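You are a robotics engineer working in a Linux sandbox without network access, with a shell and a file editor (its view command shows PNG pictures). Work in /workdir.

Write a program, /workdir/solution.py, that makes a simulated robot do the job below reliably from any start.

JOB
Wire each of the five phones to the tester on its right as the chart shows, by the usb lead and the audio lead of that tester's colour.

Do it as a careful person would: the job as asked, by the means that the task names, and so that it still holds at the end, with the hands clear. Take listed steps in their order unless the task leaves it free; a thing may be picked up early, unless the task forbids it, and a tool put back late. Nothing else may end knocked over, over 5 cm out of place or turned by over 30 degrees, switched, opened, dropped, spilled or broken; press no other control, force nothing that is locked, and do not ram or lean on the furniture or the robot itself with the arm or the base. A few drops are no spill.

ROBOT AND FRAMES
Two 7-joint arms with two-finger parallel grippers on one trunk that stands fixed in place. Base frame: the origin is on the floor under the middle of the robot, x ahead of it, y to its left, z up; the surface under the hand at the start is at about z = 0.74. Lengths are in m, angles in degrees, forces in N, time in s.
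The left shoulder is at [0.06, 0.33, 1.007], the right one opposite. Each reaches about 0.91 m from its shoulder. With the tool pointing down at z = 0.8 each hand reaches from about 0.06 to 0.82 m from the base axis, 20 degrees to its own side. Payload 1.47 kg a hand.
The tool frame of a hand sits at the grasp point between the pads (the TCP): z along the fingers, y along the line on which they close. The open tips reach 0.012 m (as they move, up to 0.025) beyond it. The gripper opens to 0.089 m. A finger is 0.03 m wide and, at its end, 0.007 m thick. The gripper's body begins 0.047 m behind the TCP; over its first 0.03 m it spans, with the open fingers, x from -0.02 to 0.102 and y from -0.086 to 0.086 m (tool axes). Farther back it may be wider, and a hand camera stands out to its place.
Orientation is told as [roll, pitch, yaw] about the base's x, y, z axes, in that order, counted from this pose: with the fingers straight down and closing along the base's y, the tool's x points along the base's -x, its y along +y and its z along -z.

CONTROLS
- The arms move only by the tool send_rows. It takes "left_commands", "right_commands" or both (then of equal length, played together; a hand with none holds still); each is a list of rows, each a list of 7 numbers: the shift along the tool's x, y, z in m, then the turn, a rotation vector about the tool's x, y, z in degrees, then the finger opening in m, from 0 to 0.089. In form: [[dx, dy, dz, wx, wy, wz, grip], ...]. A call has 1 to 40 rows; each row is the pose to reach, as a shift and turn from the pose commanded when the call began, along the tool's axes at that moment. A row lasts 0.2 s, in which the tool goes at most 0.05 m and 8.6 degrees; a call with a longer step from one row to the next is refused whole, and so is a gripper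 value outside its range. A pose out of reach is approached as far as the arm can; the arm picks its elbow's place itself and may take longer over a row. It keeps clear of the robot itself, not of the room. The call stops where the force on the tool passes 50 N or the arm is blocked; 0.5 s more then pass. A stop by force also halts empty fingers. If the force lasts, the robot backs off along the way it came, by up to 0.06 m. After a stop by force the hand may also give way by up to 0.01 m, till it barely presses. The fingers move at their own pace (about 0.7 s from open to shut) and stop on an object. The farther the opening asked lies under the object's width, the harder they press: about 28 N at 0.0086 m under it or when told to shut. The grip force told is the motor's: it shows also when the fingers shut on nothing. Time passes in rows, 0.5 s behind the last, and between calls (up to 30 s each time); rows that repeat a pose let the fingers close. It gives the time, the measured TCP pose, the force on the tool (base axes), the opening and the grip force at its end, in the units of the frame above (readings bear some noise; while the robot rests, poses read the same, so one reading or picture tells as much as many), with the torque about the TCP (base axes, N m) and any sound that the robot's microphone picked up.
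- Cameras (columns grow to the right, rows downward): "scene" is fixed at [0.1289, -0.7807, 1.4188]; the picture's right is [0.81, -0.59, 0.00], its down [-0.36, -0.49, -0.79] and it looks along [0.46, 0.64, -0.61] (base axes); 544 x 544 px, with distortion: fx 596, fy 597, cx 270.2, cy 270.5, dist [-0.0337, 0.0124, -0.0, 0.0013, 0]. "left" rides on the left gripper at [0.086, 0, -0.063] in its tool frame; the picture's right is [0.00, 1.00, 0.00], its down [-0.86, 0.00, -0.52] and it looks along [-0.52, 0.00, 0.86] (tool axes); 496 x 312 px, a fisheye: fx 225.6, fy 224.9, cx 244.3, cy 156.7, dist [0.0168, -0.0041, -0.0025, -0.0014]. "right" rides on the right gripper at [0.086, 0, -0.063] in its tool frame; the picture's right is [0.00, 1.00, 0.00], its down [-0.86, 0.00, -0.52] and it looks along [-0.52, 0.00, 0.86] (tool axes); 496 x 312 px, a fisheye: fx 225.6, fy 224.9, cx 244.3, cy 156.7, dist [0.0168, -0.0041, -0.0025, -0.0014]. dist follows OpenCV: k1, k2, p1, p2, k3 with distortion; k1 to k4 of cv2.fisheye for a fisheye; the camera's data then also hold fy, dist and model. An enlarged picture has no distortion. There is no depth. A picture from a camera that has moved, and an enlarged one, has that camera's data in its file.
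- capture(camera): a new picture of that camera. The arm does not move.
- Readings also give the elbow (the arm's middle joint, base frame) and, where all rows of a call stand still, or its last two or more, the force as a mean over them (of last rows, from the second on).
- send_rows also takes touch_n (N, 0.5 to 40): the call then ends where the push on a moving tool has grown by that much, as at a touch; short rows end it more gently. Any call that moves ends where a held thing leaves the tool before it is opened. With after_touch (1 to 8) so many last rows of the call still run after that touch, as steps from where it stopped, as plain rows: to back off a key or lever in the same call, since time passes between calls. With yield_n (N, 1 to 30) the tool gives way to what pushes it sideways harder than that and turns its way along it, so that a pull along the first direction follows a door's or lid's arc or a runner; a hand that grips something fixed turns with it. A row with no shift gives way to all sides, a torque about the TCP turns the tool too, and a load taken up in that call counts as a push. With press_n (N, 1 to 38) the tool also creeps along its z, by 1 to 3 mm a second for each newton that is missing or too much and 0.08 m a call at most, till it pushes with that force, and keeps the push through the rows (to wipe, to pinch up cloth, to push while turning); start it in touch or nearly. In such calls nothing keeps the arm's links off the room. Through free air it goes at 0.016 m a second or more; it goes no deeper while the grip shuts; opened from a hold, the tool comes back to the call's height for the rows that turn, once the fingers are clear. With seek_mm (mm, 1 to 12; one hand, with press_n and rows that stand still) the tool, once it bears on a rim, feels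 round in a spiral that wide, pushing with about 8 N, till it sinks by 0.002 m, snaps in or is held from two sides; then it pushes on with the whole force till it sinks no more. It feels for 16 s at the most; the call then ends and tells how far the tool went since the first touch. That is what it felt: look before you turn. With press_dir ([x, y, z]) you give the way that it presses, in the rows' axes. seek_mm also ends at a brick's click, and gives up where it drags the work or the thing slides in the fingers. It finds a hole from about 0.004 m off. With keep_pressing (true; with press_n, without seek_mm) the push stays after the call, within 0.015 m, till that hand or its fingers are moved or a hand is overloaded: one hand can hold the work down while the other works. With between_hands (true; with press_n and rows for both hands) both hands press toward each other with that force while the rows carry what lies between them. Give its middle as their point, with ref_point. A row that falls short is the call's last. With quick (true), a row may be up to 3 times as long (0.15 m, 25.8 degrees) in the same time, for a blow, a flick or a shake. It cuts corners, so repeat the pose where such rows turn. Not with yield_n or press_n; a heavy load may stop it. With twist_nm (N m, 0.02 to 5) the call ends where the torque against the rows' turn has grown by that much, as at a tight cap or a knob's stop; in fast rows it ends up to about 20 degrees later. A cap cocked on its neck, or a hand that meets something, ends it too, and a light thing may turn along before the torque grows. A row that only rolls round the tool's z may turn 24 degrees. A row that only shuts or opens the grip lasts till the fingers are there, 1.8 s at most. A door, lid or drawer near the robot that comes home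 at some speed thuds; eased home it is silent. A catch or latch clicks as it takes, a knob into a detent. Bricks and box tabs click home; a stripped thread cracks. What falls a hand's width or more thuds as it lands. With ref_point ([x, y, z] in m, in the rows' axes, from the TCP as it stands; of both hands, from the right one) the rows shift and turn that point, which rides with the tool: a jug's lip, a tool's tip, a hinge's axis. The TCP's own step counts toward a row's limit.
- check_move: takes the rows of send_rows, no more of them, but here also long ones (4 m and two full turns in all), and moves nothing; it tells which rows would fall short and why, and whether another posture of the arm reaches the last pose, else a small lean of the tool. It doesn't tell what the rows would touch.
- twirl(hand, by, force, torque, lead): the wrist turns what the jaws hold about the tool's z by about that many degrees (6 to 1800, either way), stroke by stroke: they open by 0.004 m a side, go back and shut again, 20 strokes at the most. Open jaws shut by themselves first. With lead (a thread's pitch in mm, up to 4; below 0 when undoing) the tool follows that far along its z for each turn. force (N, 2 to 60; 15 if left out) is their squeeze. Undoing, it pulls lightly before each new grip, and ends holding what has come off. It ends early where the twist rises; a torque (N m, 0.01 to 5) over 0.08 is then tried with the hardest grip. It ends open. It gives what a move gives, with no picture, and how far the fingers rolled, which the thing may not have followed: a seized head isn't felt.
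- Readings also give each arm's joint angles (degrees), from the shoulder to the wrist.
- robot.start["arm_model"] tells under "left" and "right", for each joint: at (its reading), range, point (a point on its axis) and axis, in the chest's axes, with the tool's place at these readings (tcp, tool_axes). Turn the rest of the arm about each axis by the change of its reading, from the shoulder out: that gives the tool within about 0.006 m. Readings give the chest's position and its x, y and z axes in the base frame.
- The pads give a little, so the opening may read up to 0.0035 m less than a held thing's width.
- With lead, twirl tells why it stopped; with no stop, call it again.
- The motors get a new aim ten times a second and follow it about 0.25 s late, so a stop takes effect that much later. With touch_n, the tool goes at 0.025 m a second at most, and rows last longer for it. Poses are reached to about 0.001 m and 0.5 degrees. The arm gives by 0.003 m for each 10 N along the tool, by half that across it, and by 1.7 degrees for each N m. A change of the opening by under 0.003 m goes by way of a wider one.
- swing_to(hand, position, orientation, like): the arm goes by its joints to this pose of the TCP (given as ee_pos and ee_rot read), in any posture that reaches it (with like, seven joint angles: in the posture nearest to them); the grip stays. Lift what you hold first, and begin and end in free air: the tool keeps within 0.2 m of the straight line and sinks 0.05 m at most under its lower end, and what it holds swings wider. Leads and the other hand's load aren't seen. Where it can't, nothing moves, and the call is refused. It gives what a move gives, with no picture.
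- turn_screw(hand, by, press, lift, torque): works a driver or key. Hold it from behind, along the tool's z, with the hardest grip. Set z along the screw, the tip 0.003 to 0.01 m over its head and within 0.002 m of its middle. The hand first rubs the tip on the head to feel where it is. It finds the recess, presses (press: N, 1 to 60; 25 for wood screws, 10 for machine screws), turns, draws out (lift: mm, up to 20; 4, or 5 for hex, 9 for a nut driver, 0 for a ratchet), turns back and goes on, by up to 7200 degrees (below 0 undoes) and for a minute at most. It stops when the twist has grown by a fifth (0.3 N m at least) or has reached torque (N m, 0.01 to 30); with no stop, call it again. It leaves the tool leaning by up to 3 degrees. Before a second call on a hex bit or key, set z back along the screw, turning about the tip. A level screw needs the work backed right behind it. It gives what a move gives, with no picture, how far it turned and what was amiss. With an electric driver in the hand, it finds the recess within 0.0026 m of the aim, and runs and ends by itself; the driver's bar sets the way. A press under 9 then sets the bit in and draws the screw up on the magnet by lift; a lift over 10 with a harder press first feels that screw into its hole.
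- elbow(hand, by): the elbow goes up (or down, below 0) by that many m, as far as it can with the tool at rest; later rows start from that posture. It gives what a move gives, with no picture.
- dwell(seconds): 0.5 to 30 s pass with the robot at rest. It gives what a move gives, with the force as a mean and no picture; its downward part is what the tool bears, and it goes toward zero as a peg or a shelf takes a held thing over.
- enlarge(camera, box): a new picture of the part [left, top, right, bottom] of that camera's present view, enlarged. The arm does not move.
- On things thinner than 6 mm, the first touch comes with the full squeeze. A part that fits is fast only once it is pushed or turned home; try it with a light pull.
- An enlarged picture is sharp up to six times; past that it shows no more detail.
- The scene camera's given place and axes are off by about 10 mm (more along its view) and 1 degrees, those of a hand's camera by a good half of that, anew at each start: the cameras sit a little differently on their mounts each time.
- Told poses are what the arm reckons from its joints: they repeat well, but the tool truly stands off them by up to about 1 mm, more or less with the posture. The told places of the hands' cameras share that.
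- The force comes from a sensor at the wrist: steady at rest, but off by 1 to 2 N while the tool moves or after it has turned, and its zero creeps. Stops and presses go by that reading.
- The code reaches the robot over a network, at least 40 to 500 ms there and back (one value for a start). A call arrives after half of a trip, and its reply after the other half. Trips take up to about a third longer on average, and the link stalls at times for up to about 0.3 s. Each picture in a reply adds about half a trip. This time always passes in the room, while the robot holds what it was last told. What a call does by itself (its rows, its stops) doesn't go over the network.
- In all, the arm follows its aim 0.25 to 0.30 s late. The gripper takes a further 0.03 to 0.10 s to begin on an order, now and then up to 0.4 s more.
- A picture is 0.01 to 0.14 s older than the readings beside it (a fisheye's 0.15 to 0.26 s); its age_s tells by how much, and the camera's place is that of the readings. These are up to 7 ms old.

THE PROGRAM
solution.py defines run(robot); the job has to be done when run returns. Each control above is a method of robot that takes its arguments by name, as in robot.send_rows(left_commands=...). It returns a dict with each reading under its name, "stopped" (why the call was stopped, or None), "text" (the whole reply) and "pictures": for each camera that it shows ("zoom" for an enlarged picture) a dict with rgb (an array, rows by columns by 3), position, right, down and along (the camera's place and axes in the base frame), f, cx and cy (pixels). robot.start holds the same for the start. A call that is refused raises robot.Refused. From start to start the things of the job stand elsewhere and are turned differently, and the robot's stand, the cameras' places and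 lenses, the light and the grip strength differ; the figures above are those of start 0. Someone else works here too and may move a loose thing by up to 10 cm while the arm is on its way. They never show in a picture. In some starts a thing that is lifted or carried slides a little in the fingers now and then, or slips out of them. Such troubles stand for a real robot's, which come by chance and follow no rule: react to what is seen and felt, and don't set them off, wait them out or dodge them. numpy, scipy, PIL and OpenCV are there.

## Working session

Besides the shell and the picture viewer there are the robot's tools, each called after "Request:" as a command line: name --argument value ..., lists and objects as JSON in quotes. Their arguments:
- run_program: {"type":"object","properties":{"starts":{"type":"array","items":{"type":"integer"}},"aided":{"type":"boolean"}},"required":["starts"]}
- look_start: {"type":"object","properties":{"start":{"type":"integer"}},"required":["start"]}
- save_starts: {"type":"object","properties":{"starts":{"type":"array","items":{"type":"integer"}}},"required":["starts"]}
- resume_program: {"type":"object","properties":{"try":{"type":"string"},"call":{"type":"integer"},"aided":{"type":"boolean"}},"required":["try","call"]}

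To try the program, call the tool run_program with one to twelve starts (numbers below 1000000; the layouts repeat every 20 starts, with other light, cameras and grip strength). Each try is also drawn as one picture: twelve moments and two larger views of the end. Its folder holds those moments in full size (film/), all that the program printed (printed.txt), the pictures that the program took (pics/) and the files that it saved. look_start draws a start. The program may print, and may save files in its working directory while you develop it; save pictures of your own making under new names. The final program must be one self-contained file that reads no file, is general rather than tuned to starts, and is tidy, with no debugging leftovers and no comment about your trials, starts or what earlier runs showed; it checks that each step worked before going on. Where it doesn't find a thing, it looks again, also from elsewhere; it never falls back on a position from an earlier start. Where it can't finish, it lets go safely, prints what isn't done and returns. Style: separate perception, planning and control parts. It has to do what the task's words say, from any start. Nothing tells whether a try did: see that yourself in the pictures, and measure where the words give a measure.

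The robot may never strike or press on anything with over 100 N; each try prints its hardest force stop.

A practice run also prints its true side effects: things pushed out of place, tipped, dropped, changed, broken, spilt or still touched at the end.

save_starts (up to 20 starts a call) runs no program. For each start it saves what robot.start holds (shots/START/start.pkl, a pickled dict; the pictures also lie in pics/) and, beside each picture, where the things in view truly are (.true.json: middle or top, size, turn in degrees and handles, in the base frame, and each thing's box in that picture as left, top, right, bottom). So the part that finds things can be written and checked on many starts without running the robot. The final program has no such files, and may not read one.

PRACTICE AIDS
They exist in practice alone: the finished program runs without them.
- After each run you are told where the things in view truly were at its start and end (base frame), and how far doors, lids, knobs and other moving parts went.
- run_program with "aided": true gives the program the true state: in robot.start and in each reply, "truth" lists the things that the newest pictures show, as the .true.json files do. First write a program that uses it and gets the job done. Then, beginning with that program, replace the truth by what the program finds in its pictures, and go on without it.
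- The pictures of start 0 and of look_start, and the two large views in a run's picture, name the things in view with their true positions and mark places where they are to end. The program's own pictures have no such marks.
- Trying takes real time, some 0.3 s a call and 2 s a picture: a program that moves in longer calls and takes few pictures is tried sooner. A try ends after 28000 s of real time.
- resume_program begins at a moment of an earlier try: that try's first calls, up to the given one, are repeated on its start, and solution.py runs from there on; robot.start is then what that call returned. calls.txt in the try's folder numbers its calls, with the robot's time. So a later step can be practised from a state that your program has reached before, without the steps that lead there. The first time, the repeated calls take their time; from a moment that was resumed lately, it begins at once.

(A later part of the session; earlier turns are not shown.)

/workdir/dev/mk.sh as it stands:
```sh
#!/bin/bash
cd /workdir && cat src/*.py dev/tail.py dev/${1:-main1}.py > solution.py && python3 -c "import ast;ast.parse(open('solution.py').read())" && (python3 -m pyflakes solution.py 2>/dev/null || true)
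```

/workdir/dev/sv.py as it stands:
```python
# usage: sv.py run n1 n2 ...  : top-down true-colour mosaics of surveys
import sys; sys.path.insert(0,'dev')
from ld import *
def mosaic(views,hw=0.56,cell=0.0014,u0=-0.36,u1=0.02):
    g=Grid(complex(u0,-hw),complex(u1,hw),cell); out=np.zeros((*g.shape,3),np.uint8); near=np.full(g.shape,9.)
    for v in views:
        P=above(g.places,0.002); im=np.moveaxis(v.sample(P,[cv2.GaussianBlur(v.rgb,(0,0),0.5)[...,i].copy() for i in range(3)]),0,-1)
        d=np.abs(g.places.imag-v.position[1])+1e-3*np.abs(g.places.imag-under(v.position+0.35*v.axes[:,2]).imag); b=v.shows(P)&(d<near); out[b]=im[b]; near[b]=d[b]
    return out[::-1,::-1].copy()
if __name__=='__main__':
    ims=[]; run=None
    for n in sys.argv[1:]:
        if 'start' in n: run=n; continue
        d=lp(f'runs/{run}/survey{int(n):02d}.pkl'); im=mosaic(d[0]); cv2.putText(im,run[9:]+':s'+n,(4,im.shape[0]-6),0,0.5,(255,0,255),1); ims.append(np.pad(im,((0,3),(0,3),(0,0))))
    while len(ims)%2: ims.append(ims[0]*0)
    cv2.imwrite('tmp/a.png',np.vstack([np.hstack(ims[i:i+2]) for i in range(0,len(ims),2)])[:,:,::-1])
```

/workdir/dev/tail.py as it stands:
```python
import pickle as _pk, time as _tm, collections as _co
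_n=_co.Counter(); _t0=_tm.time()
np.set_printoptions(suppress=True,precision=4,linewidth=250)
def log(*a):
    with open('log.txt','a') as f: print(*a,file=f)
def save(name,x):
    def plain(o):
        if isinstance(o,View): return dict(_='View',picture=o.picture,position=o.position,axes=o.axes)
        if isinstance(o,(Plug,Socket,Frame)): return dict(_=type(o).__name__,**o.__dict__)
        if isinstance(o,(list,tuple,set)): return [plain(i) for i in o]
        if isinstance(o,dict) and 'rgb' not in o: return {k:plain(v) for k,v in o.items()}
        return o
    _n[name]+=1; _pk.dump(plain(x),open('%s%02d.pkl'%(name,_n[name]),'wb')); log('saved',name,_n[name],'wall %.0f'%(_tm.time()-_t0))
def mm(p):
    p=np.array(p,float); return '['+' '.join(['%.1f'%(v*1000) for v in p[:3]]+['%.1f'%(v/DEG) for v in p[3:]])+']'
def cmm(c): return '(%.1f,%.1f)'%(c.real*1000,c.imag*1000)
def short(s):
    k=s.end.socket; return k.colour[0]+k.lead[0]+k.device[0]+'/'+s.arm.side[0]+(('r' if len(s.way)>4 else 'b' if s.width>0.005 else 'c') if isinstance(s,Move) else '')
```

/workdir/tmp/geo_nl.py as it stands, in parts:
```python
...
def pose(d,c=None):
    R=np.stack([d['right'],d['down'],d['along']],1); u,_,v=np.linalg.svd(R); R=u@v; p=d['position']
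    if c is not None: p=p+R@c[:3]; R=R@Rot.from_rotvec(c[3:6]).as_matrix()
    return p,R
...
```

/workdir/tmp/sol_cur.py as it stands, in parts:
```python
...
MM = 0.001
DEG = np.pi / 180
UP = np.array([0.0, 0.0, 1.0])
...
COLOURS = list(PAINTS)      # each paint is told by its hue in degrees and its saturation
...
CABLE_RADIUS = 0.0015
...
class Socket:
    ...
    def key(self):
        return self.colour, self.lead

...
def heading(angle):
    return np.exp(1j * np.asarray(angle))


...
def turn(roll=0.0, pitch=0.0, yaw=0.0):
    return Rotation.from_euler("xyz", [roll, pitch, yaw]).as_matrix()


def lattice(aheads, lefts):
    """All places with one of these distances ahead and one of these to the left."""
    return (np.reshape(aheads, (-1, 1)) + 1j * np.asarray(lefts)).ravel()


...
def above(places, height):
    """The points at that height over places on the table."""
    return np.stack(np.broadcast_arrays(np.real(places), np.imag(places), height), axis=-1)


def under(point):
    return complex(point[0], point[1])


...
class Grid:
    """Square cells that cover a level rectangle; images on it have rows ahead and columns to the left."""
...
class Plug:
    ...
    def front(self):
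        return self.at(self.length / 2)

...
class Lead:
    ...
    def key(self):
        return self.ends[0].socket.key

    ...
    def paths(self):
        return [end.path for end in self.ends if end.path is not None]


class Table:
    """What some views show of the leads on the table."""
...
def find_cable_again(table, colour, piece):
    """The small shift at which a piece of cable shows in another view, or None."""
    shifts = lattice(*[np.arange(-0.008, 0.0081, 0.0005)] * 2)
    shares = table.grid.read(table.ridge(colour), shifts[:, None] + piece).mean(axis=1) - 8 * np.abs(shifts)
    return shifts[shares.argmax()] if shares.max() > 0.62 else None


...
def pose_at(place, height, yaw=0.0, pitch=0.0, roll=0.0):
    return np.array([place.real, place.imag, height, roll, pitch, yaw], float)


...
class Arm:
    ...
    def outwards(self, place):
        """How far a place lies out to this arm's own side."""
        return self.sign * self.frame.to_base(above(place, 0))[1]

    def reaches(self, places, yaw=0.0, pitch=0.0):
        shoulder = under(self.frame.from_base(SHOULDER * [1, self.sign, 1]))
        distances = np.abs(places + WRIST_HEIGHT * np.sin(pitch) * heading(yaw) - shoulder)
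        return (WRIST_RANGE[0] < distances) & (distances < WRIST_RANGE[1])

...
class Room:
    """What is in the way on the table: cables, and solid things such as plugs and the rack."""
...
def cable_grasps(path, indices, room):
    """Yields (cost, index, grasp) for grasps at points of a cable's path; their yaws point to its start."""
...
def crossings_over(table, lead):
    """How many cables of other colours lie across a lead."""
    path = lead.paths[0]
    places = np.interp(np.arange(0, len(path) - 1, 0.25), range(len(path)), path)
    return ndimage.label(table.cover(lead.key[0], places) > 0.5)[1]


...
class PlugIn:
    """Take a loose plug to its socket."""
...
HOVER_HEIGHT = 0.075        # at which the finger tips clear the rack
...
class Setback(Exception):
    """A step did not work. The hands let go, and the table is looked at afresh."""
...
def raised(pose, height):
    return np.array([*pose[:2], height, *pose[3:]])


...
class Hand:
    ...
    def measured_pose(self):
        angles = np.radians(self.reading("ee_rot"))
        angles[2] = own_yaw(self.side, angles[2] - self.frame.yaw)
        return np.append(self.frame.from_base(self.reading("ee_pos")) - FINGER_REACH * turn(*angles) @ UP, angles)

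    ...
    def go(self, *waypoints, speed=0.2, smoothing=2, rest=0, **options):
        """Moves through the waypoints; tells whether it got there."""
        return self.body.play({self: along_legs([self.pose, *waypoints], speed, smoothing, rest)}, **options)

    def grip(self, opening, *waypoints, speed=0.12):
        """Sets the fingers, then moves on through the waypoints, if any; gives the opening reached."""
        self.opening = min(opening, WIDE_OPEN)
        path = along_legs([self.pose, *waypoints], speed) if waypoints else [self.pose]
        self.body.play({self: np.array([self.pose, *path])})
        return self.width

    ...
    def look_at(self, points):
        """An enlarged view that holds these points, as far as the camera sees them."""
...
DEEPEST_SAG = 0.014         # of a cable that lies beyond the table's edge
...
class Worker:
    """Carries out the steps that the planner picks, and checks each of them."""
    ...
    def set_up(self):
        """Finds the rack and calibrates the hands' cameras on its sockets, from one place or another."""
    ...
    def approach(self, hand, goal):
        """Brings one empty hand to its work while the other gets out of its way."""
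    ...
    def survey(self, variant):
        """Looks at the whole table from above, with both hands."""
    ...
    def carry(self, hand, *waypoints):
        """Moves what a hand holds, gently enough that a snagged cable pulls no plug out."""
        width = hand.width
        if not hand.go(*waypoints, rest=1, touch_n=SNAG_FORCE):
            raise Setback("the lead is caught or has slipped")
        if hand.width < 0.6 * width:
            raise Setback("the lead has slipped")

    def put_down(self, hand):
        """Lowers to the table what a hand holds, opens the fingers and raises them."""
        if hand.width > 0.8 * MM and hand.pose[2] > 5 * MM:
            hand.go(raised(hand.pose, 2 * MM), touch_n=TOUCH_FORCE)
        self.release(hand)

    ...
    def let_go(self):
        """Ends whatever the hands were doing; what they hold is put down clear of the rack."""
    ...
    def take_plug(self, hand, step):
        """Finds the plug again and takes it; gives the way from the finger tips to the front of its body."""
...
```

View /workdir/tmp/a.png

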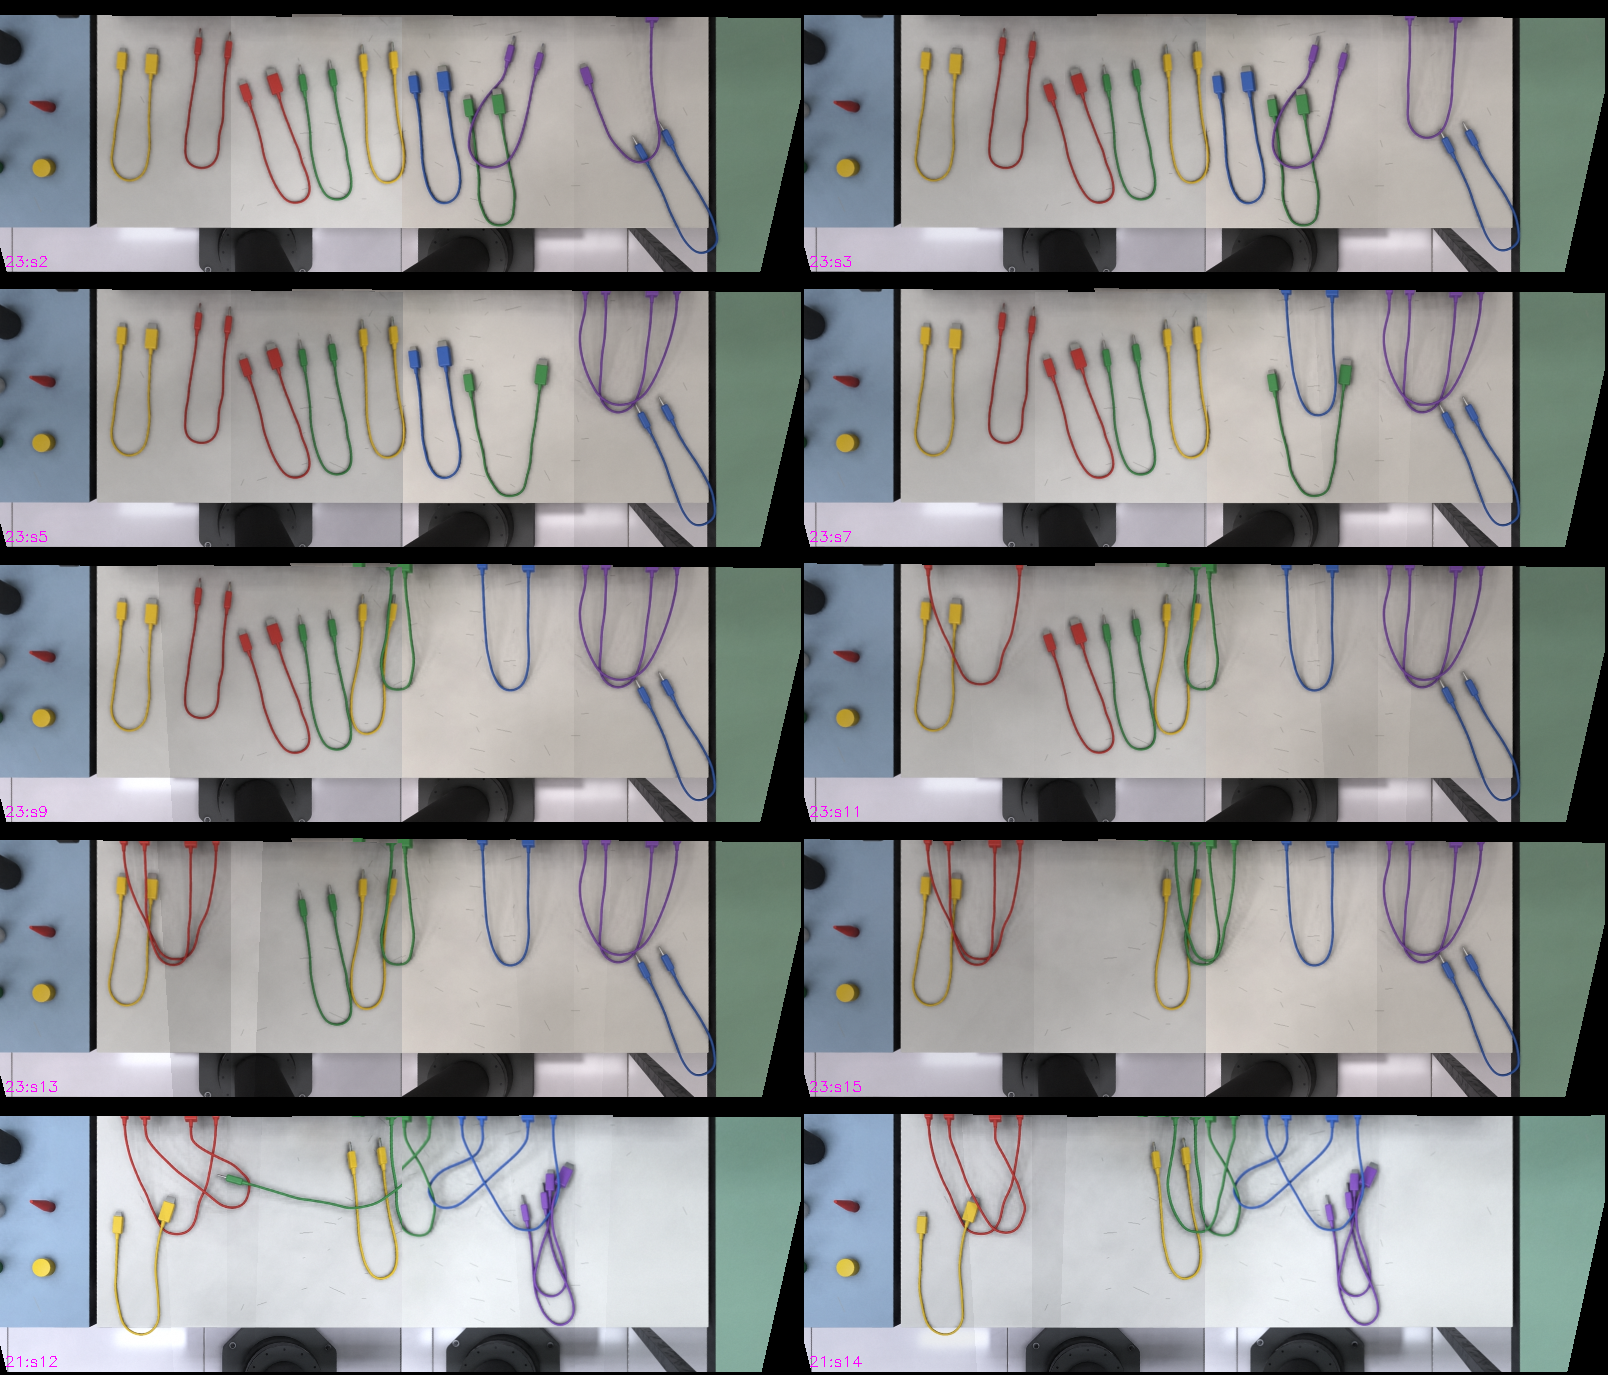

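```bash
cd /workdir && cat > dev/main9.py <<'E'
def run(robot):
    w=Worker(robot); w.set_up(); B=w.body; P=w.planner
    face=P.arms[0].frame.origin[0]; by_body=int(round(abs(robot.start['right_ee_pos'][0])*1e4))%3==0
    done=set(); print('face %.2f'%face,'body' if by_body else 'apex')
    def tilt_for(arm,place): return next((t for t in np.arange(0,31,1)*DEG if arm.reaches(place,0,t)),None)
    for k in range(5 if by_body else 8):
        table=w.survey(0); room=Room(table,P.seated)
        leads=[l for c in COLOURS for l in table.leads(c,P.sockets,P.seated) if l.whole and l.key not in done and max(p.front.real for p in l.plugs)>-0.15]
        if not leads: break
        lead=min(leads,key=lambda l:crossings_over(table,l)*0.3+(l.key[0] in ('yellow','blue'))+min(p.middle.real for p in l.plugs)); done.add(lead.key)
        out=[lead.key[0][0]+lead.key[1][0],'over',crossings_over(table,lead)]
        try:
            if by_body:
                for end in lead.ends:
                    arm=max(P.arms,key=lambda a:a.outwards(end.plug.middle)); hand=B.hands[arm.side]
                    reach=w.take_plug(hand,PlugIn(arm,end,end.plug.middle))
                    p=raised(hand.pose,0.012); q=p.copy(); q[0]=-0.2; q[5]=0
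                    w.carry(hand,p,q); w.put_down(hand); out.append('ok')
            else:
                path=lead.paths[0]; mid=(len(path)-1)/2; offers=[]
                centre=np.mean([p.middle for p in lead.plugs])
                for (cost,index,grasp),arm in product(cable_grasps(path,range(int(mid)-2,int(mid)+4),room),P.arms):
                    way=heading(np.angle(centre-grasp.place)/2)
                    target=grasp.place-way*(max(p.front.real for p in lead.plugs)+0.18)/way.real
                    t0,t1=tilt_for(arm,grasp.place),tilt_for(arm,target)
                    if t0 is None or t1 is None: continue
                    offers.append((cost+abs(index-mid)+t0/DEG/3+t1/DEG/10-10*min(arm.outwards(target),0),index,grasp,arm,target,t0,t1))
                if not offers: print(*out,'no offer'); continue
                c,index,grasp,arm,target,t0,t1=min(offers,key=lambda o:o[0]); hand=B.hands[arm.side]
                t1=max(t1,t0); yaw=arm.sign*(15*DEG+(arm.sign*grasp.yaw-15*DEG)%np.pi)
                out+=[arm.side[0],cmm(grasp.place),'y%.0f t%.0f/%.0f c%.1f'%(yaw/DEG,t0/DEG,t1/DEG,c)]
                def pz(place,h,t): return pose_at(place,h,yaw,t*np.cos(yaw),t*np.sin(yaw))
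                hand.opening=0.06; w.approach(hand,pz(grasp.place,HOVER_HEIGHT,t0))
                view=hand.look_at(above(grasp.place+lattice([-0.05,0.045],[-0.045,0.045])*heading(yaw),0)); save('close',(view,))
                shift=find_cable_again(Table([view],Grid(grasp.place-0.06-0.06j,grasp.place+0.06+0.06j,0.4*MM),CABLE_RADIUS),lead.key[0],path[index-8:index+9])
                if shift is None: raise Setback('gone')
                hand.opening=grasp.opening; pl=grasp.place+shift
                hand.go(pz(pl,0.05,t0),pz(pl,0.009,t0),speed=0.06); hand.go(pz(pl,-DEEPEST_SAG,t0),speed=0.01,smoothing=1,touch_n=4)
                out.append('z%.1f w%.1f'%(hand.measured_pose()[2]*1e3,hand.grip(0)*1e3))
                if not 0.0008<hand.width<0.0041: raise Setback('missed')
                hand.go(pz(pl,0.006,t0),speed=0.03)
                ok=hand.go(pz(target+shift,0.006,t1),rest=1,touch_n=5); out.append('%s %s w%.1f'%(ok,mm(hand.measured_pose()-pz(target+shift,0.006,t1)),hand.width*1e3))
                hand.go(raised(hand.pose,0.002),touch_n=4)
                hand.grip(hand.width+7*MM,hand.pose+np.append(0.02*turn(*hand.pose[3:])@UP,[0,0,0]),pz(under(hand.pose)+0.04,HOVER_HEIGHT,t1))
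        except Setback as e: out.append(str(e)); w.let_go()
        print(*out); log('TEST',*out)
    w.survey(0)
E
dev/mk.sh main9
```

```text
(no output)
```

Request:
run_program --starts '[20,21,23,27,31,32,36,25]'

```text
start 20: the program ran to its end; ended at 302 s after 147 calls; force stops 0; side effects: none; picture: runs/014_start20/film.png
truly, at the start (base frame, m): red charging lead middle [0.37, 0.101, 0.743]; red small usb plug middle [0.468, 0.123, 0.744], turned -90.0 degrees; red wide usb plug middle [0.468, 0.081, 0.744], turned -90.0 degrees; red audio lead middle [0.34, 0.16, 0.742]; red audio plug middle [0.433, 0.205, 0.744], turned -76.0 degrees; red audio plug middle [0.443, 0.164, 0.744], turned -76.0 degrees; yellow charging lead middle [0.398, 0.369, 0.742]; yellow small usb plug middle [0.495, 0.345, 0.744], turned -116.0 degrees; yellow wide usb plug middle [0.477, 0.307, 0.744], turned -116.0 degrees; yellow audio lead middle [0.387, 0.027, 0.742]; yellow audio plug middle [0.489, 0.011, 0.744], turned -110.0 degrees; yellow audio plug middle [0.474, -0.029, 0.744], turned -109.0 degrees; green charging lead middle [0.405, -0.165, 0.742]; green small usb plug middle [0.504, -0.15, 0.744], turned -93.0 degrees; green wide usb plug middle [0.501, -0.192, 0.744], turned -93.0 degrees; green audio lead middle [0.44, 0.123, 0.742]
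truly, at the end (base frame, m): red charging lead middle [0.277, 0.094, 0.738]; red small usb plug middle [0.366, 0.133, 0.744], turned -91.0 degrees; red wide usb plug middle [0.381, 0.063, 0.744], turned -86.0 degrees; red audio lead middle [0.298, 0.162, 0.738]; red audio plug middle [0.395, 0.205, 0.744], turned -81.0 degrees; red audio plug middle [0.398, 0.159, 0.744], turned -76.0 degrees; yellow charging lead middle [0.309, 0.396, 0.741]; yellow small usb plug middle [0.416, 0.397, 0.744], turned -112.0 degrees; yellow wide usb plug middle [0.384, 0.33, 0.744], turned -105.0 degrees; yellow audio lead middle [0.386, 0.023, 0.742]; yellow audio plug middle [0.489, 0.011, 0.744], turned -110.0 degrees; yellow audio plug middle [0.474, -0.029, 0.744], turned -109.0 degrees; green charging lead middle [0.304, -0.16, 0.74]; green small usb plug middle [0.403, -0.128, 0.744], turned -95.0 degrees; green wide usb plug middle [0.397, -0.201, 0.744], turned -89.0 degrees; green audio lead middle [0.303, 0.101, 0.74]
face 0.60 apex
ra over 0 l (-326.4,186.2) y105 t0/0 c0.0 z-13.0 w2.0 True [1.1 0.3 -0.1 -0.2 -0.1 -0.1] w2.0
ru over 0 l (-298.1,133.0) y106 t0/0 c8.2 z-0.6 w2.9 True [0.1 -0.2 -0.1 0.1 0.0 -0.1] w2.9
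gu over 0 r (-263.5,-118.6) y-97 t0/0 c0.0 z-0.4 w2.3 True [-0.0 0.1 -0.4 0.3 -0.1 -0.0] w2.3
pa over 0 r (-224.6,-225.8) y-90 t0/14 c1.9 z-0.5 w2.3 True [0.1 -0.6 0.2 -0.0 0.2 0.0] w2.3
ga over 1 l (-226.4,147.2) y111 t0/0 c0.5 z-0.7 w2.3 True [-0.6 -0.7 0.4 0.3 -0.1 -0.1] w2.3
pu over 2 r (-305.1,-359.8) y-65 t1/8 c1.1 z-0.3 w2.3 True [0.8 0.5 -0.3 -0.1 0.2 -0.1] w2.3
yu over 0 l (-260.9,438.1) y60 t0/9 c0.9 z-0.9 w2.3 True [-0.1 0.3 -0.3 -0.1 0.2 0.2] w2.3
ba over 0 r (-274.3,-365.0) y-96 t0/12 c10.1 z2.6 w2.3 True [-0.3 -0.4 -0.1 0.0 -0.1 0.2] w2.3

start 21: the program ran to its end; ended at 247 s after 139 calls; force stops 0; side effects: none; picture: runs/014_start21/film.png
truly, at the start (base frame, m): red charging lead middle [0.445, 0.115, 0.742]; red small usb plug middle [0.53, 0.173, 0.744], turned -66.0 degrees; red wide usb plug middle [0.54, 0.134, 0.745], turned -64.0 degrees; red audio lead middle [0.499, 0.301, 0.742]; red audio plug middle [0.598, 0.27, 0.744], turned -119.0 degrees; red audio plug middle [0.577, 0.233, 0.744], turned -119.0 degrees; yellow charging lead middle [0.397, 0.339, 0.742]; yellow small usb plug middle [0.495, 0.353, 0.744], turned -94.0 degrees; yellow wide usb plug middle [0.493, 0.311, 0.745], turned -94.0 degrees; yellow audio lead middle [0.493, -0.007, 0.742]; yellow audio plug middle [0.59, 0.027, 0.744], turned -82.0 degrees; yellow audio plug middle [0.595, -0.014, 0.744], turned -82.0 degrees; green charging lead middle [0.479, -0.193, 0.742]; green small usb plug middle [0.568, -0.148, 0.744], turned -75.0 degrees; green wide usb plug middle [0.579, -0.188, 0.744], turned -75.0 degrees; green audio lead middle [0.513, 0.087, 0.743]
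truly, at the end (base frame, m): red charging lead middle [0.355, 0.1, 0.741]; red small usb plug middle [0.442, 0.163, 0.744], turned -75.0 degrees; red wide usb plug middle [0.446, 0.11, 0.746], turned -52.0 degrees; red audio lead middle [0.486, 0.297, 0.742]; red audio plug middle [0.595, 0.271, 0.744], turned -115.0 degrees; red audio plug middle [0.56, 0.239, 0.744], turned -111.0 degrees; yellow charging lead middle [0.353, 0.35, 0.74]; yellow small usb plug middle [0.457, 0.369, 0.744], turned -98.0 degrees; yellow wide usb plug middle [0.441, 0.313, 0.745], turned -86.0 degrees; yellow audio lead middle [0.493, -0.007, 0.742]; yellow audio plug middle [0.59, 0.027, 0.744], turned -82.0 degrees; yellow audio plug middle [0.595, -0.014, 0.744], turned -82.0 degrees; green charging lead middle [0.346, -0.215, 0.741]; green small usb plug middle [0.423, -0.153, 0.744], turned -77.0 degrees; green wide usb plug middle [0.456, -0.229, 0.744], turned -79.0 degrees; green audio lead middle [0.461, 0.073, 0.743]
face 0.65 apex
pu over 0 r (-275.8,-211.1) y-112 t0/0 c11.5 z2.2 w0.0 missed
pa over 0 r (-296.4,-225.4) y-77 t0/3 c12.7 z2.3 w2.5 True [0.3 0.3 0.0 0.0 -0.2 -0.3] w2.5
gu over 0 r (-238.1,-166.9) y-78 t0/0 c0.0 z-0.5 w2.5 True [0.1 1.0 0.1 -0.2 0.0 -0.2] w2.5
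ru over 1 l (-268.3,139.2) y82 t0/0 c1.5 z-1.4 w2.5 True [0.3 0.1 0.6 0.0 0.1 0.0] w2.5
ga over 1 l (-249.4,95.5) y122 t0/0 c7.7 z3.1 w0.3 missed
ra over 1 l (-211.2,373.8) y64 t0/1 c8.1 z1.9 w0.0 missed
yu over 0 l (-319.9,393.6) y72 t0/4 c0.4 z-9.4 w1.9 True [-1.2 -0.1 0.1 0.4 0.1 -0.3] w1.9
bu over 0 r (-257.6,-79.2) y-55 t0/0 c3.0 z-0.6 w2.5 True [0.5 0.0 -0.2 0.0 0.1 0.0] w2.5

start 23: the program ran to its end; ended at 252 s after 152 calls; force stops 0; side effects: none; picture: runs/014_start23/film.png
truly, at the start (base frame, m): red charging lead middle [0.355, 0.024, 0.742]; red small usb plug middle [0.441, 0.075, 0.744], turned -71.0 degrees; red wide usb plug middle [0.454, 0.035, 0.744], turned -71.0 degrees; red audio lead middle [0.406, 0.132, 0.742]; red audio plug middle [0.509, 0.141, 0.744], turned -97.0 degrees; red audio plug middle [0.504, 0.099, 0.744], turned -97.0 degrees; yellow charging lead middle [0.386, 0.235, 0.742]; yellow small usb plug middle [0.485, 0.248, 0.744], turned -94.0 degrees; yellow wide usb plug middle [0.482, 0.206, 0.744], turned -94.0 degrees; yellow audio lead middle [0.387, -0.118, 0.742]; yellow audio plug middle [0.486, -0.088, 0.744], turned -85.0 degrees; yellow audio plug middle [0.49, -0.13, 0.744], turned -85.0 degrees; green charging lead middle [0.326, -0.273, 0.742]; green small usb plug middle [0.42, -0.239, 0.744], turned -82.0 degrees; green wide usb plug middle [0.426, -0.28, 0.744], turned -82.0 degrees; green audio lead middle [0.362, -0.042, 0.742]
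truly, at the end (base frame, m): red charging lead middle [0.25, 0.006, 0.739]; red small usb plug middle [0.334, 0.064, 0.744], turned -80.0 degrees; red wide usb plug middle [0.354, -0.006, 0.744], turned -78.0 degrees; red audio lead middle [0.252, 0.137, 0.74]; red audio plug middle [0.356, 0.171, 0.744], turned -95.0 degrees; red audio plug middle [0.347, 0.084, 0.744], turned -94.0 degrees; yellow charging lead middle [0.253, 0.243, 0.74]; yellow small usb plug middle [0.353, 0.279, 0.744], turned -93.0 degrees; yellow wide usb plug middle [0.345, 0.198, 0.744], turned -90.0 degrees; yellow audio lead middle [0.387, -0.118, 0.742]; yellow audio plug middle [0.486, -0.088, 0.744], turned -85.0 degrees; yellow audio plug middle [0.49, -0.13, 0.744], turned -85.0 degrees; green charging lead middle [0.266, -0.278, 0.742]; green small usb plug middle [0.361, -0.239, 0.744], turned -88.0 degrees; green wide usb plug middle [0.364, -0.297, 0.744], turned -78.0 degrees; green audio lead middle [0.254, -0.061, 0.741]
face 0.55 apex
ru over 0 r (-260.2,146.6) y-84 t0/0 c0.5 z-0.6 w2.4 True [-0.2 -0.5 0.0 -0.3 -0.1 0.3] w2.4
pu over 0 r (-251.6,-234.6) y-112 t2/24 c3.6 z0.2 w2.0 True [0.3 -0.6 0.1 -0.2 -0.1 0.2] w2.0
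pa over 0 r (-212.7,-128.3) y-89 t0/21 c4.6 z-0.6 w2.0 True [-0.0 -0.1 0.2 0.1 -0.3 -0.1] w2.0
ra over 0 l (-212.7,278.4) y91 t0/8 c1.3 z-0.8 w2.4 True [-0.3 -0.6 -0.6 -0.1 0.3 0.2] w2.4
gu over 1 l (-292.9,-138.6) y88 t0/0 c2.9 z-1.0 w2.4 False [12.0 1.6 0.2 0.0 0.2 0.0] w2.4
ga over 1 r (-256.0,87.3) y-87 t0/0 c0.5 z-0.7 w2.4 True [0.1 0.4 0.4 0.2 0.0 -0.2] w2.4
bu over 0 r (-260.5,-62.2) y-88 t0/19 c8.1 z-0.4 w2.4 True [-0.1 0.2 -0.1 -0.3 -0.0 -0.1] w2.4
yu over 0 l (-229.2,382.5) y80 t0/22 c2.2 z-1.0 w2.4 True [-0.5 -0.4 -0.4 -0.1 0.0 0.1] w2.4

start 27: the program ran to its end; ended at 223 s after 137 calls; force stops 0; side effects: none; picture: runs/014_start27/film.png
truly, at the start (base frame, m): red charging lead middle [0.498, 0.104, 0.744]; red small usb plug middle [0.593, 0.139, 0.744], turned -79.0 degrees; red wide usb plug middle [0.596, 0.1, 0.744], turned -82.0 degrees; red audio lead middle [0.417, 0.194, 0.742]; red audio plug middle [0.519, 0.198, 0.744], turned -98.0 degrees; red audio plug middle [0.516, 0.163, 0.744], turned -98.0 degrees; yellow charging lead middle [0.473, 0.23, 0.743]; yellow small usb plug middle [0.556, 0.287, 0.744], turned -68.0 degrees; yellow wide usb plug middle [0.57, 0.247, 0.744], turned -69.0 degrees; yellow audio lead middle [0.503, -0.037, 0.742]; yellow audio plug middle [0.606, -0.033, 0.744], turned -100.0 degrees; yellow audio plug middle [0.599, -0.075, 0.744], turned -100.0 degrees; green charging lead middle [0.412, -0.214, 0.742]; green small usb plug middle [0.507, -0.184, 0.744], turned -84.0 degrees; green wide usb plug middle [0.511, -0.225, 0.744], turned -84.0 degrees; green audio lead middle [0.494, 0.08, 0.744]
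truly, at the end (base frame, m): red charging lead middle [0.365, 0.124, 0.744]; red small usb plug middle [0.465, 0.127, 0.744], turned -94.0 degrees; red wide usb plug middle [0.459, 0.111, 0.744], turned -92.0 degrees; red audio lead middle [0.355, 0.196, 0.74]; red audio plug middle [0.455, 0.204, 0.744], turned -111.0 degrees; red audio plug middle [0.45, 0.153, 0.744], turned -92.0 degrees; yellow charging lead middle [0.462, 0.243, 0.743]; yellow small usb plug middle [0.555, 0.286, 0.744], turned -70.0 degrees; yellow wide usb plug middle [0.559, 0.245, 0.744], turned -78.0 degrees; yellow audio lead middle [0.35, -0.021, 0.74]; yellow audio plug middle [0.458, 0.013, 0.744], turned -97.0 degrees; yellow audio plug middle [0.439, -0.082, 0.744], turned -96.0 degrees; green charging lead middle [0.348, -0.225, 0.739]; green small usb plug middle [0.442, -0.197, 0.744], turned -92.0 degrees; green wide usb plug middle [0.448, -0.24, 0.744], turned -81.0 degrees; green audio lead middle [0.421, 0.101, 0.744]
face 0.65 apex
gu over 0 r (-306.5,-120.5) y-109 t0/0 c2.0 z-0.3 w2.2 True [-0.5 0.3 -0.2 -0.2 0.2 0.2] w2.2
pa over 0 r (-232.4,-251.2) y-81 t0/4 c7.1 z-0.2 w2.2 True [0.5 0.5 0.3 -0.2 0.3 -0.0] w2.2
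pu over 1 r (-277.4,-384.1) y-55 t0/0 c0.0 z-0.1 w2.2 True [-0.2 0.7 -0.1 -0.1 -0.3 -0.3] w2.2
ra over 1 l (-299.9,294.0) y87 t0/0 c0.0 z-0.7 w2.2 True [-0.4 -0.6 -0.5 0.0 0.0 -0.2] w2.2
ga over 2 l (-215.4,203.0) y39 t0/0 c8.6 z2.0 w2.2 True [-0.4 0.3 -0.6 0.2 0.0 -0.1] w2.2
bu over 0 r (-247.3,-56.2) y-89 t0/0 c6.4 z0.1 w2.2 True [0.5 -0.0 0.2 0.1 0.1 -0.2] w2.2
ba over 0 no offer
ya over 0 r (-215.0,69.6) y-106 t0/0 c6.9 z0.2 w2.2 True [0.1 -0.7 -0.7 -0.1 -0.1 -0.0] w2.2

start 31: the program ran to its end; ended at 233 s after 132 calls; force stops 0; side effects: none; picture: runs/014_start31/film.png
truly, at the start (base frame, m): red charging lead middle [0.327, 0.141, 0.743]; red small usb plug middle [0.418, 0.187, 0.744], turned -72.0 degrees; red wide usb plug middle [0.424, 0.149, 0.744], turned -75.0 degrees; red audio lead middle [0.405, 0.246, 0.742]; red audio plug middle [0.498, 0.291, 0.744], turned -76.0 degrees; red audio plug middle [0.508, 0.25, 0.744], turned -76.0 degrees; yellow charging lead middle [0.312, 0.372, 0.742]; yellow small usb plug middle [0.405, 0.335, 0.744], turned -124.0 degrees; yellow wide usb plug middle [0.381, 0.301, 0.744], turned -124.0 degrees; yellow audio lead middle [0.374, 0.018, 0.742]; yellow audio plug middle [0.477, 0.006, 0.744], turned -109.0 degrees; yellow audio plug middle [0.463, -0.034, 0.744], turned -109.0 degrees; green charging lead middle [0.312, -0.15, 0.744]; green small usb plug middle [0.409, -0.146, 0.744], turned -98.0 degrees; green wide usb plug middle [0.409, -0.182, 0.745], turned -100.0 degrees; green audio lead middle [0.401, 0.141, 0.742]
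truly, at the end (base frame, m): red charging lead middle [0.254, 0.132, 0.74]; red small usb plug middle [0.349, 0.185, 0.744], turned -76.0 degrees; red wide usb plug middle [0.346, 0.127, 0.745], turned -64.0 degrees; red audio lead middle [0.253, 0.222, 0.74]; red audio plug middle [0.342, 0.277, 0.744], turned -85.0 degrees; red audio plug middle [0.361, 0.2, 0.744], turned -79.0 degrees; yellow charging lead middle [0.312, 0.376, 0.742]; yellow small usb plug middle [0.4, 0.344, 0.744], turned -133.0 degrees; yellow wide usb plug middle [0.383, 0.299, 0.744], turned -122.0 degrees; yellow audio lead middle [0.254, 0.045, 0.74]; yellow audio plug middle [0.362, 0.06, 0.744], turned -106.0 degrees; yellow audio plug middle [0.339, -0.019, 0.744], turned -100.0 degrees; green charging lead middle [0.254, -0.149, 0.74]; green small usb plug middle [0.352, -0.136, 0.744], turned -107.0 degrees; green wide usb plug middle [0.347, -0.195, 0.744], turned -93.0 degrees; green audio lead middle [0.396, 0.136, 0.742]
face 0.55 apex
gu over 0 r (-305.2,-99.9) y-99 t0/6 c7.3 z-0.9 w2.4 True [-0.8 -0.0 -0.1 -0.2 0.1 0.0] w2.4
ru over 0 l (-288.6,166.9) y89 t0/0 c0.5 z-1.4 w2.4 True [-0.2 -0.4 -0.1 0.3 0.0 0.4] w2.4
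pu over 0 r (-285.6,-313.5) y-88 t10/25 c5.8 z1.8 w0.0 missed
pa over 0 l (-256.4,-253.1) y123 t0/0 c4.6 z-1.3 w2.4 False [30.2 4.3 -0.4 -0.2 -0.1 -0.1] w2.4
ra over 0 l (-210.8,269.6) y107 t0/18 c2.3 z-1.5 w2.4 True [0.1 0.2 0.2 -0.2 0.1 -0.1] w2.4
ga over 1 no offer
yu over 0 l (-288.0,452.7) y40 t8/16 c5.3 z1.5 w0.3 missed
ya over 0 l (-242.1,81.2) y76 t0/0 c6.7 z-1.4 w2.4 True [0.2 0.3 0.6 0.3 0.1 -0.1] w2.4

start 32: the program ran to its end; ended at 261 s after 143 calls; force stops 0; side effects: none; picture: runs/014_start32/film.png
truly, at the start (base frame, m): red charging lead middle [0.534, 0.235, 0.745]; red small usb plug middle [0.633, 0.234, 0.744], turned -104.0 degrees; red wide usb plug middle [0.623, 0.193, 0.744], turned -104.0 degrees; red audio lead middle [0.46, 0.24, 0.742]; red audio plug middle [0.545, 0.3, 0.744], turned -67.0 degrees; red audio plug middle [0.561, 0.263, 0.744], turned -67.0 degrees; yellow charging lead middle [0.504, 0.317, 0.743]; yellow small usb plug middle [0.574, 0.389, 0.744], turned -57.0 degrees; yellow wide usb plug middle [0.596, 0.353, 0.744], turned -58.0 degrees; yellow audio lead middle [0.554, 0.03, 0.742]; yellow audio plug middle [0.651, 0.064, 0.744], turned -83.0 degrees; yellow audio plug middle [0.657, 0.022, 0.744], turned -83.0 degrees; green charging lead middle [0.541, -0.12, 0.742]; green small usb plug middle [0.638, -0.097, 0.744], turned -88.0 degrees; green wide usb plug middle [0.64, -0.139, 0.744], turned -88.0 degrees; green audio lead middle [0.503, 0.162, 0.742]
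truly, at the end (base frame, m): red charging lead middle [0.39, 0.234, 0.74]; red small usb plug middle [0.476, 0.226, 0.744], turned -111.0 degrees; red wide usb plug middle [0.491, 0.206, 0.744], turned -100.0 degrees; red audio lead middle [0.414, 0.245, 0.741]; red audio plug middle [0.508, 0.287, 0.744], turned -89.0 degrees; red audio plug middle [0.51, 0.257, 0.744], turned -66.0 degrees; yellow charging lead middle [0.498, 0.323, 0.743]; yellow small usb plug middle [0.574, 0.389, 0.744], turned -57.0 degrees; yellow wide usb plug middle [0.591, 0.351, 0.744], turned -62.0 degrees; yellow audio lead middle [0.401, 0.018, 0.74]; yellow audio plug middle [0.493, 0.073, 0.744], turned -86.0 degrees; yellow audio plug middle [0.507, -0.014, 0.744], turned -82.0 degrees; green charging lead middle [0.402, -0.12, 0.74]; green small usb plug middle [0.496, -0.079, 0.744], turned -93.0 degrees; green wide usb plug middle [0.501, -0.16, 0.744], turned -89.0 degrees; green audio lead middle [0.503, 0.162, 0.742]
face 0.70 apex
pu over 0 r (-276.7,-203.8) y-135 t0/0 c0.5 z-0.7 w2.3 True [-0.2 0.2 -0.4 0.2 0.1 0.1] w2.3
ga over 0 l (-262.2,176.3) y89 t0/0 c9.8 z1.7 w0.0 missed
ru over 0 l (-230.5,238.9) y81 t0/0 c7.2 z1.0 w2.0 True [-0.2 0.2 -0.4 -0.1 -0.2 -0.4] w2.0
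gu over 0 r (-228.0,-128.9) y-94 t0/0 c0.0 z-0.6 w2.3 True [-0.7 -0.6 -0.6 -0.2 -0.1 -0.1] w2.3
pa over 0 r (-208.7,-251.0) y-76 t0/0 c0.5 z-0.6 w2.3 True [-0.1 -0.3 0.5 0.0 0.0 -0.0] w2.3
ra over 1 l (-313.8,227.4) y78 t0/0 c8.7 z-1.2 w2.3 True [-0.8 0.2 -0.4 0.0 0.0 -0.0] w2.3
ba over 0 r (-269.5,-326.2) y-110 t0/0 c0.0 z-0.8 w2.3 True [1.0 0.3 -0.2 0.1 0.2 -0.2] w2.3
ya over 0 l (-215.3,10.5) y104 t0/0 c0.5 z-1.1 w2.3 True [0.2 0.8 -0.2 -0.1 -0.1 0.1] w2.3

start 36: the program ran to its end; ended at 292 s after 144 calls; force stops 0; side effects: none; picture: runs/014_start36/film.png
truly, at the start (base frame, m): red charging lead middle [0.396, 0.128, 0.742]; red small usb plug middle [0.496, 0.129, 0.744], turned -102.0 degrees; red wide usb plug middle [0.487, 0.088, 0.744], turned -102.0 degrees; red audio lead middle [0.347, 0.245, 0.742]; red audio plug middle [0.443, 0.208, 0.744], turned -123.0 degrees; red audio plug middle [0.421, 0.173, 0.744], turned -123.0 degrees; yellow charging lead middle [0.371, 0.316, 0.742]; yellow small usb plug middle [0.469, 0.3, 0.744], turned -111.0 degrees; yellow wide usb plug middle [0.454, 0.261, 0.744], turned -111.0 degrees; yellow audio lead middle [0.343, -0.017, 0.743]; yellow audio plug middle [0.446, -0.032, 0.744], turned -109.0 degrees; yellow audio plug middle [0.431, -0.07, 0.744], turned -110.0 degrees; green charging lead middle [0.365, -0.196, 0.743]; green small usb plug middle [0.463, -0.204, 0.744], turned -104.0 degrees; green wide usb plug middle [0.455, -0.241, 0.744], turned -108.0 degrees; green audio lead middle [0.369, 0.018, 0.742]
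truly, at the end (base frame, m): red charging lead middle [0.252, 0.148, 0.74]; red small usb plug middle [0.356, 0.176, 0.744], turned -99.0 degrees; red wide usb plug middle [0.338, 0.093, 0.744], turned -95.0 degrees; red audio lead middle [0.28, 0.274, 0.742]; red audio plug middle [0.387, 0.259, 0.744], turned -121.0 degrees; red audio plug middle [0.353, 0.201, 0.744], turned -112.0 degrees; yellow charging lead middle [0.371, 0.316, 0.742]; yellow small usb plug middle [0.469, 0.3, 0.744], turned -111.0 degrees; yellow wide usb plug middle [0.454, 0.261, 0.744], turned -111.0 degrees; yellow audio lead middle [0.253, -0.004, 0.74]; yellow audio plug middle [0.353, -0.013, 0.744], turned -116.0 degrees; yellow audio plug middle [0.341, -0.065, 0.744], turned -103.0 degrees; green charging lead middle [0.253, -0.18, 0.74]; green small usb plug middle [0.356, -0.171, 0.744], turned -109.0 degrees; green wide usb plug middle [0.339, -0.235, 0.744], turned -97.0 degrees; green audio lead middle [0.368, 0.021, 0.742]
face 0.55 apex
pu over 0 r (-297.5,-288.2) y-97 t11/24 c6.1 z1.9 w0.0 missed
ra over 0 r (-260.7,373.5) y-125 t0/0 c3.0 z-0.4 w2.4 False [14.2 -4.1 -0.5 -0.3 -0.1 0.1] w2.4
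gu over 0 r (-250.7,-87.1) y-110 t0/11 c1.1 z-1.1 w2.4 True [-0.8 -0.1 -0.2 -0.3 0.1 0.2] w2.4
ru over 0 l (-220.6,235.2) y64 t0/10 c1.5 z-1.4 w2.4 True [0.1 -0.3 0.1 -0.1 0.2 0.1] w2.4
pa over 0 r (-220.0,-221.5) y-102 t0/26 c9.3 z-1.0 w2.4 True [0.2 0.1 -0.0 0.0 -0.2 0.0] w2.4
ga over 2 l (-250.7,104.9) y92 t0/0 c11.6 z2.1 w0.0 missed
ba over 0 r (-297.4,-364.5) y-89 t5/18 c4.0 z0.5 w1.6 True [0.3 -0.1 0.8 -0.2 -0.1 -0.3] w1.6
ya over 0 l (-271.8,90.0) y101 t0/0 c3.0 z-1.2 w2.4 True [0.1 0.0 -0.4 0.0 0.1 -0.2] w2.4

start 25: the program ran to its end; ended at 237 s after 147 calls; force stops 0; side effects: none; picture: runs/014_start25/film.png
truly, at the start (base frame, m): red charging lead middle [0.462, 0.21, 0.742]; red small usb plug middle [0.562, 0.217, 0.744], turned -98.0 degrees; red wide usb plug middle [0.556, 0.175, 0.744], turned -98.0 degrees; red audio lead middle [0.537, 0.255, 0.742]; red audio plug middle [0.632, 0.286, 0.744], turned -76.0 degrees; red audio plug middle [0.642, 0.246, 0.744], turned -76.0 degrees; yellow charging lead middle [0.442, 0.355, 0.742]; yellow small usb plug middle [0.54, 0.375, 0.744], turned -91.0 degrees; yellow wide usb plug middle [0.539, 0.333, 0.744], turned -91.0 degrees; yellow audio lead middle [0.554, -0.026, 0.742]; yellow audio plug middle [0.642, 0.028, 0.744], turned -70.0 degrees; yellow audio plug middle [0.656, -0.012, 0.744], turned -70.0 degrees; green charging lead middle [0.531, -0.125, 0.743]; green small usb plug middle [0.626, -0.102, 0.744], turned -86.0 degrees; green wide usb plug middle [0.632, -0.143, 0.744], turned -89.0 degrees; green audio lead middle [0.559, 0.141, 0.742]
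truly, at the end (base frame, m): red charging lead middle [0.396, 0.215, 0.738]; red small usb plug middle [0.499, 0.218, 0.744], turned -104.0 degrees; red wide usb plug middle [0.484, 0.176, 0.744], turned -97.0 degrees; red audio lead middle [0.401, 0.264, 0.74]; red audio plug middle [0.493, 0.31, 0.744], turned -81.0 degrees; red audio plug middle [0.508, 0.234, 0.745], turned -78.0 degrees; yellow charging lead middle [0.403, 0.356, 0.74]; yellow small usb plug middle [0.502, 0.387, 0.744], turned -94.0 degrees; yellow wide usb plug middle [0.498, 0.325, 0.744], turned -85.0 degrees; yellow audio lead middle [0.554, -0.026, 0.742]; yellow audio plug middle [0.642, 0.028, 0.744], turned -70.0 degrees; yellow audio plug middle [0.656, -0.012, 0.744], turned -70.0 degrees; green charging lead middle [0.405, -0.125, 0.741]; green small usb plug middle [0.498, -0.099, 0.744], turned -93.0 degrees; green wide usb plug middle [0.507, -0.148, 0.744], turned -87.0 degrees; green audio lead middle [0.412, 0.108, 0.741]
face 0.70 apex
pu over 0 r (-303.7,-236.0) y-110 t0/0 c0.0 z-1.1 w2.3 True [-0.8 -0.2 -0.1 0.0 -0.1 0.2] w2.3
ru over 0 l (-301.6,218.8) y51 t0/0 c2.5 z-1.1 w2.3 True [0.5 -0.0 -0.3 -0.1 -0.5 -0.3] w2.3
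ra over 0 l (-231.3,254.7) y98 t0/0 c0.5 z-1.2 w2.3 True [0.2 -0.7 -0.0 0.2 0.2 0.2] w2.3
pa over 0 r (-216.2,-214.0) y-92 t0/0 c7.9 z-0.9 w2.3 True [0.0 -0.5 -0.5 0.1 -0.1 -0.1] w2.3
ga over 0 l (-204.8,115.9) y74 t0/0 c2.0 z-1.2 w2.3 True [0.2 -0.0 -0.8 0.1 0.1 0.3] w2.3
gu over 1 r (-237.6,-134.6) y-88 t0/0 c10.6 z1.9 w2.1 True [0.2 0.5 -0.3 0.0 -0.1 -0.1] w2.1
yu over 0 l (-323.0,348.9) y84 t0/0 c0.0 z-14.0 w2.1 True [1.2 0.5 0.4 -0.3 -0.2 0.0] w2.1
ba over 0 r (-313.2,-363.3) y-81 t0/0 c1.0 z-1.1 w2.3 True [-0.3 0.1 -0.3 0.0 0.3 0.3] w2.3
```

```bash
cd /workdir && ls runs/014_start2?/survey* | wc -l && python3 dev/sv.py 014_start20 9 014_start21 9 014_start23 9 014_start25 9 014_start27 9 014_start31 9 014_start32 9 014_start36 9
```

```text
45
```

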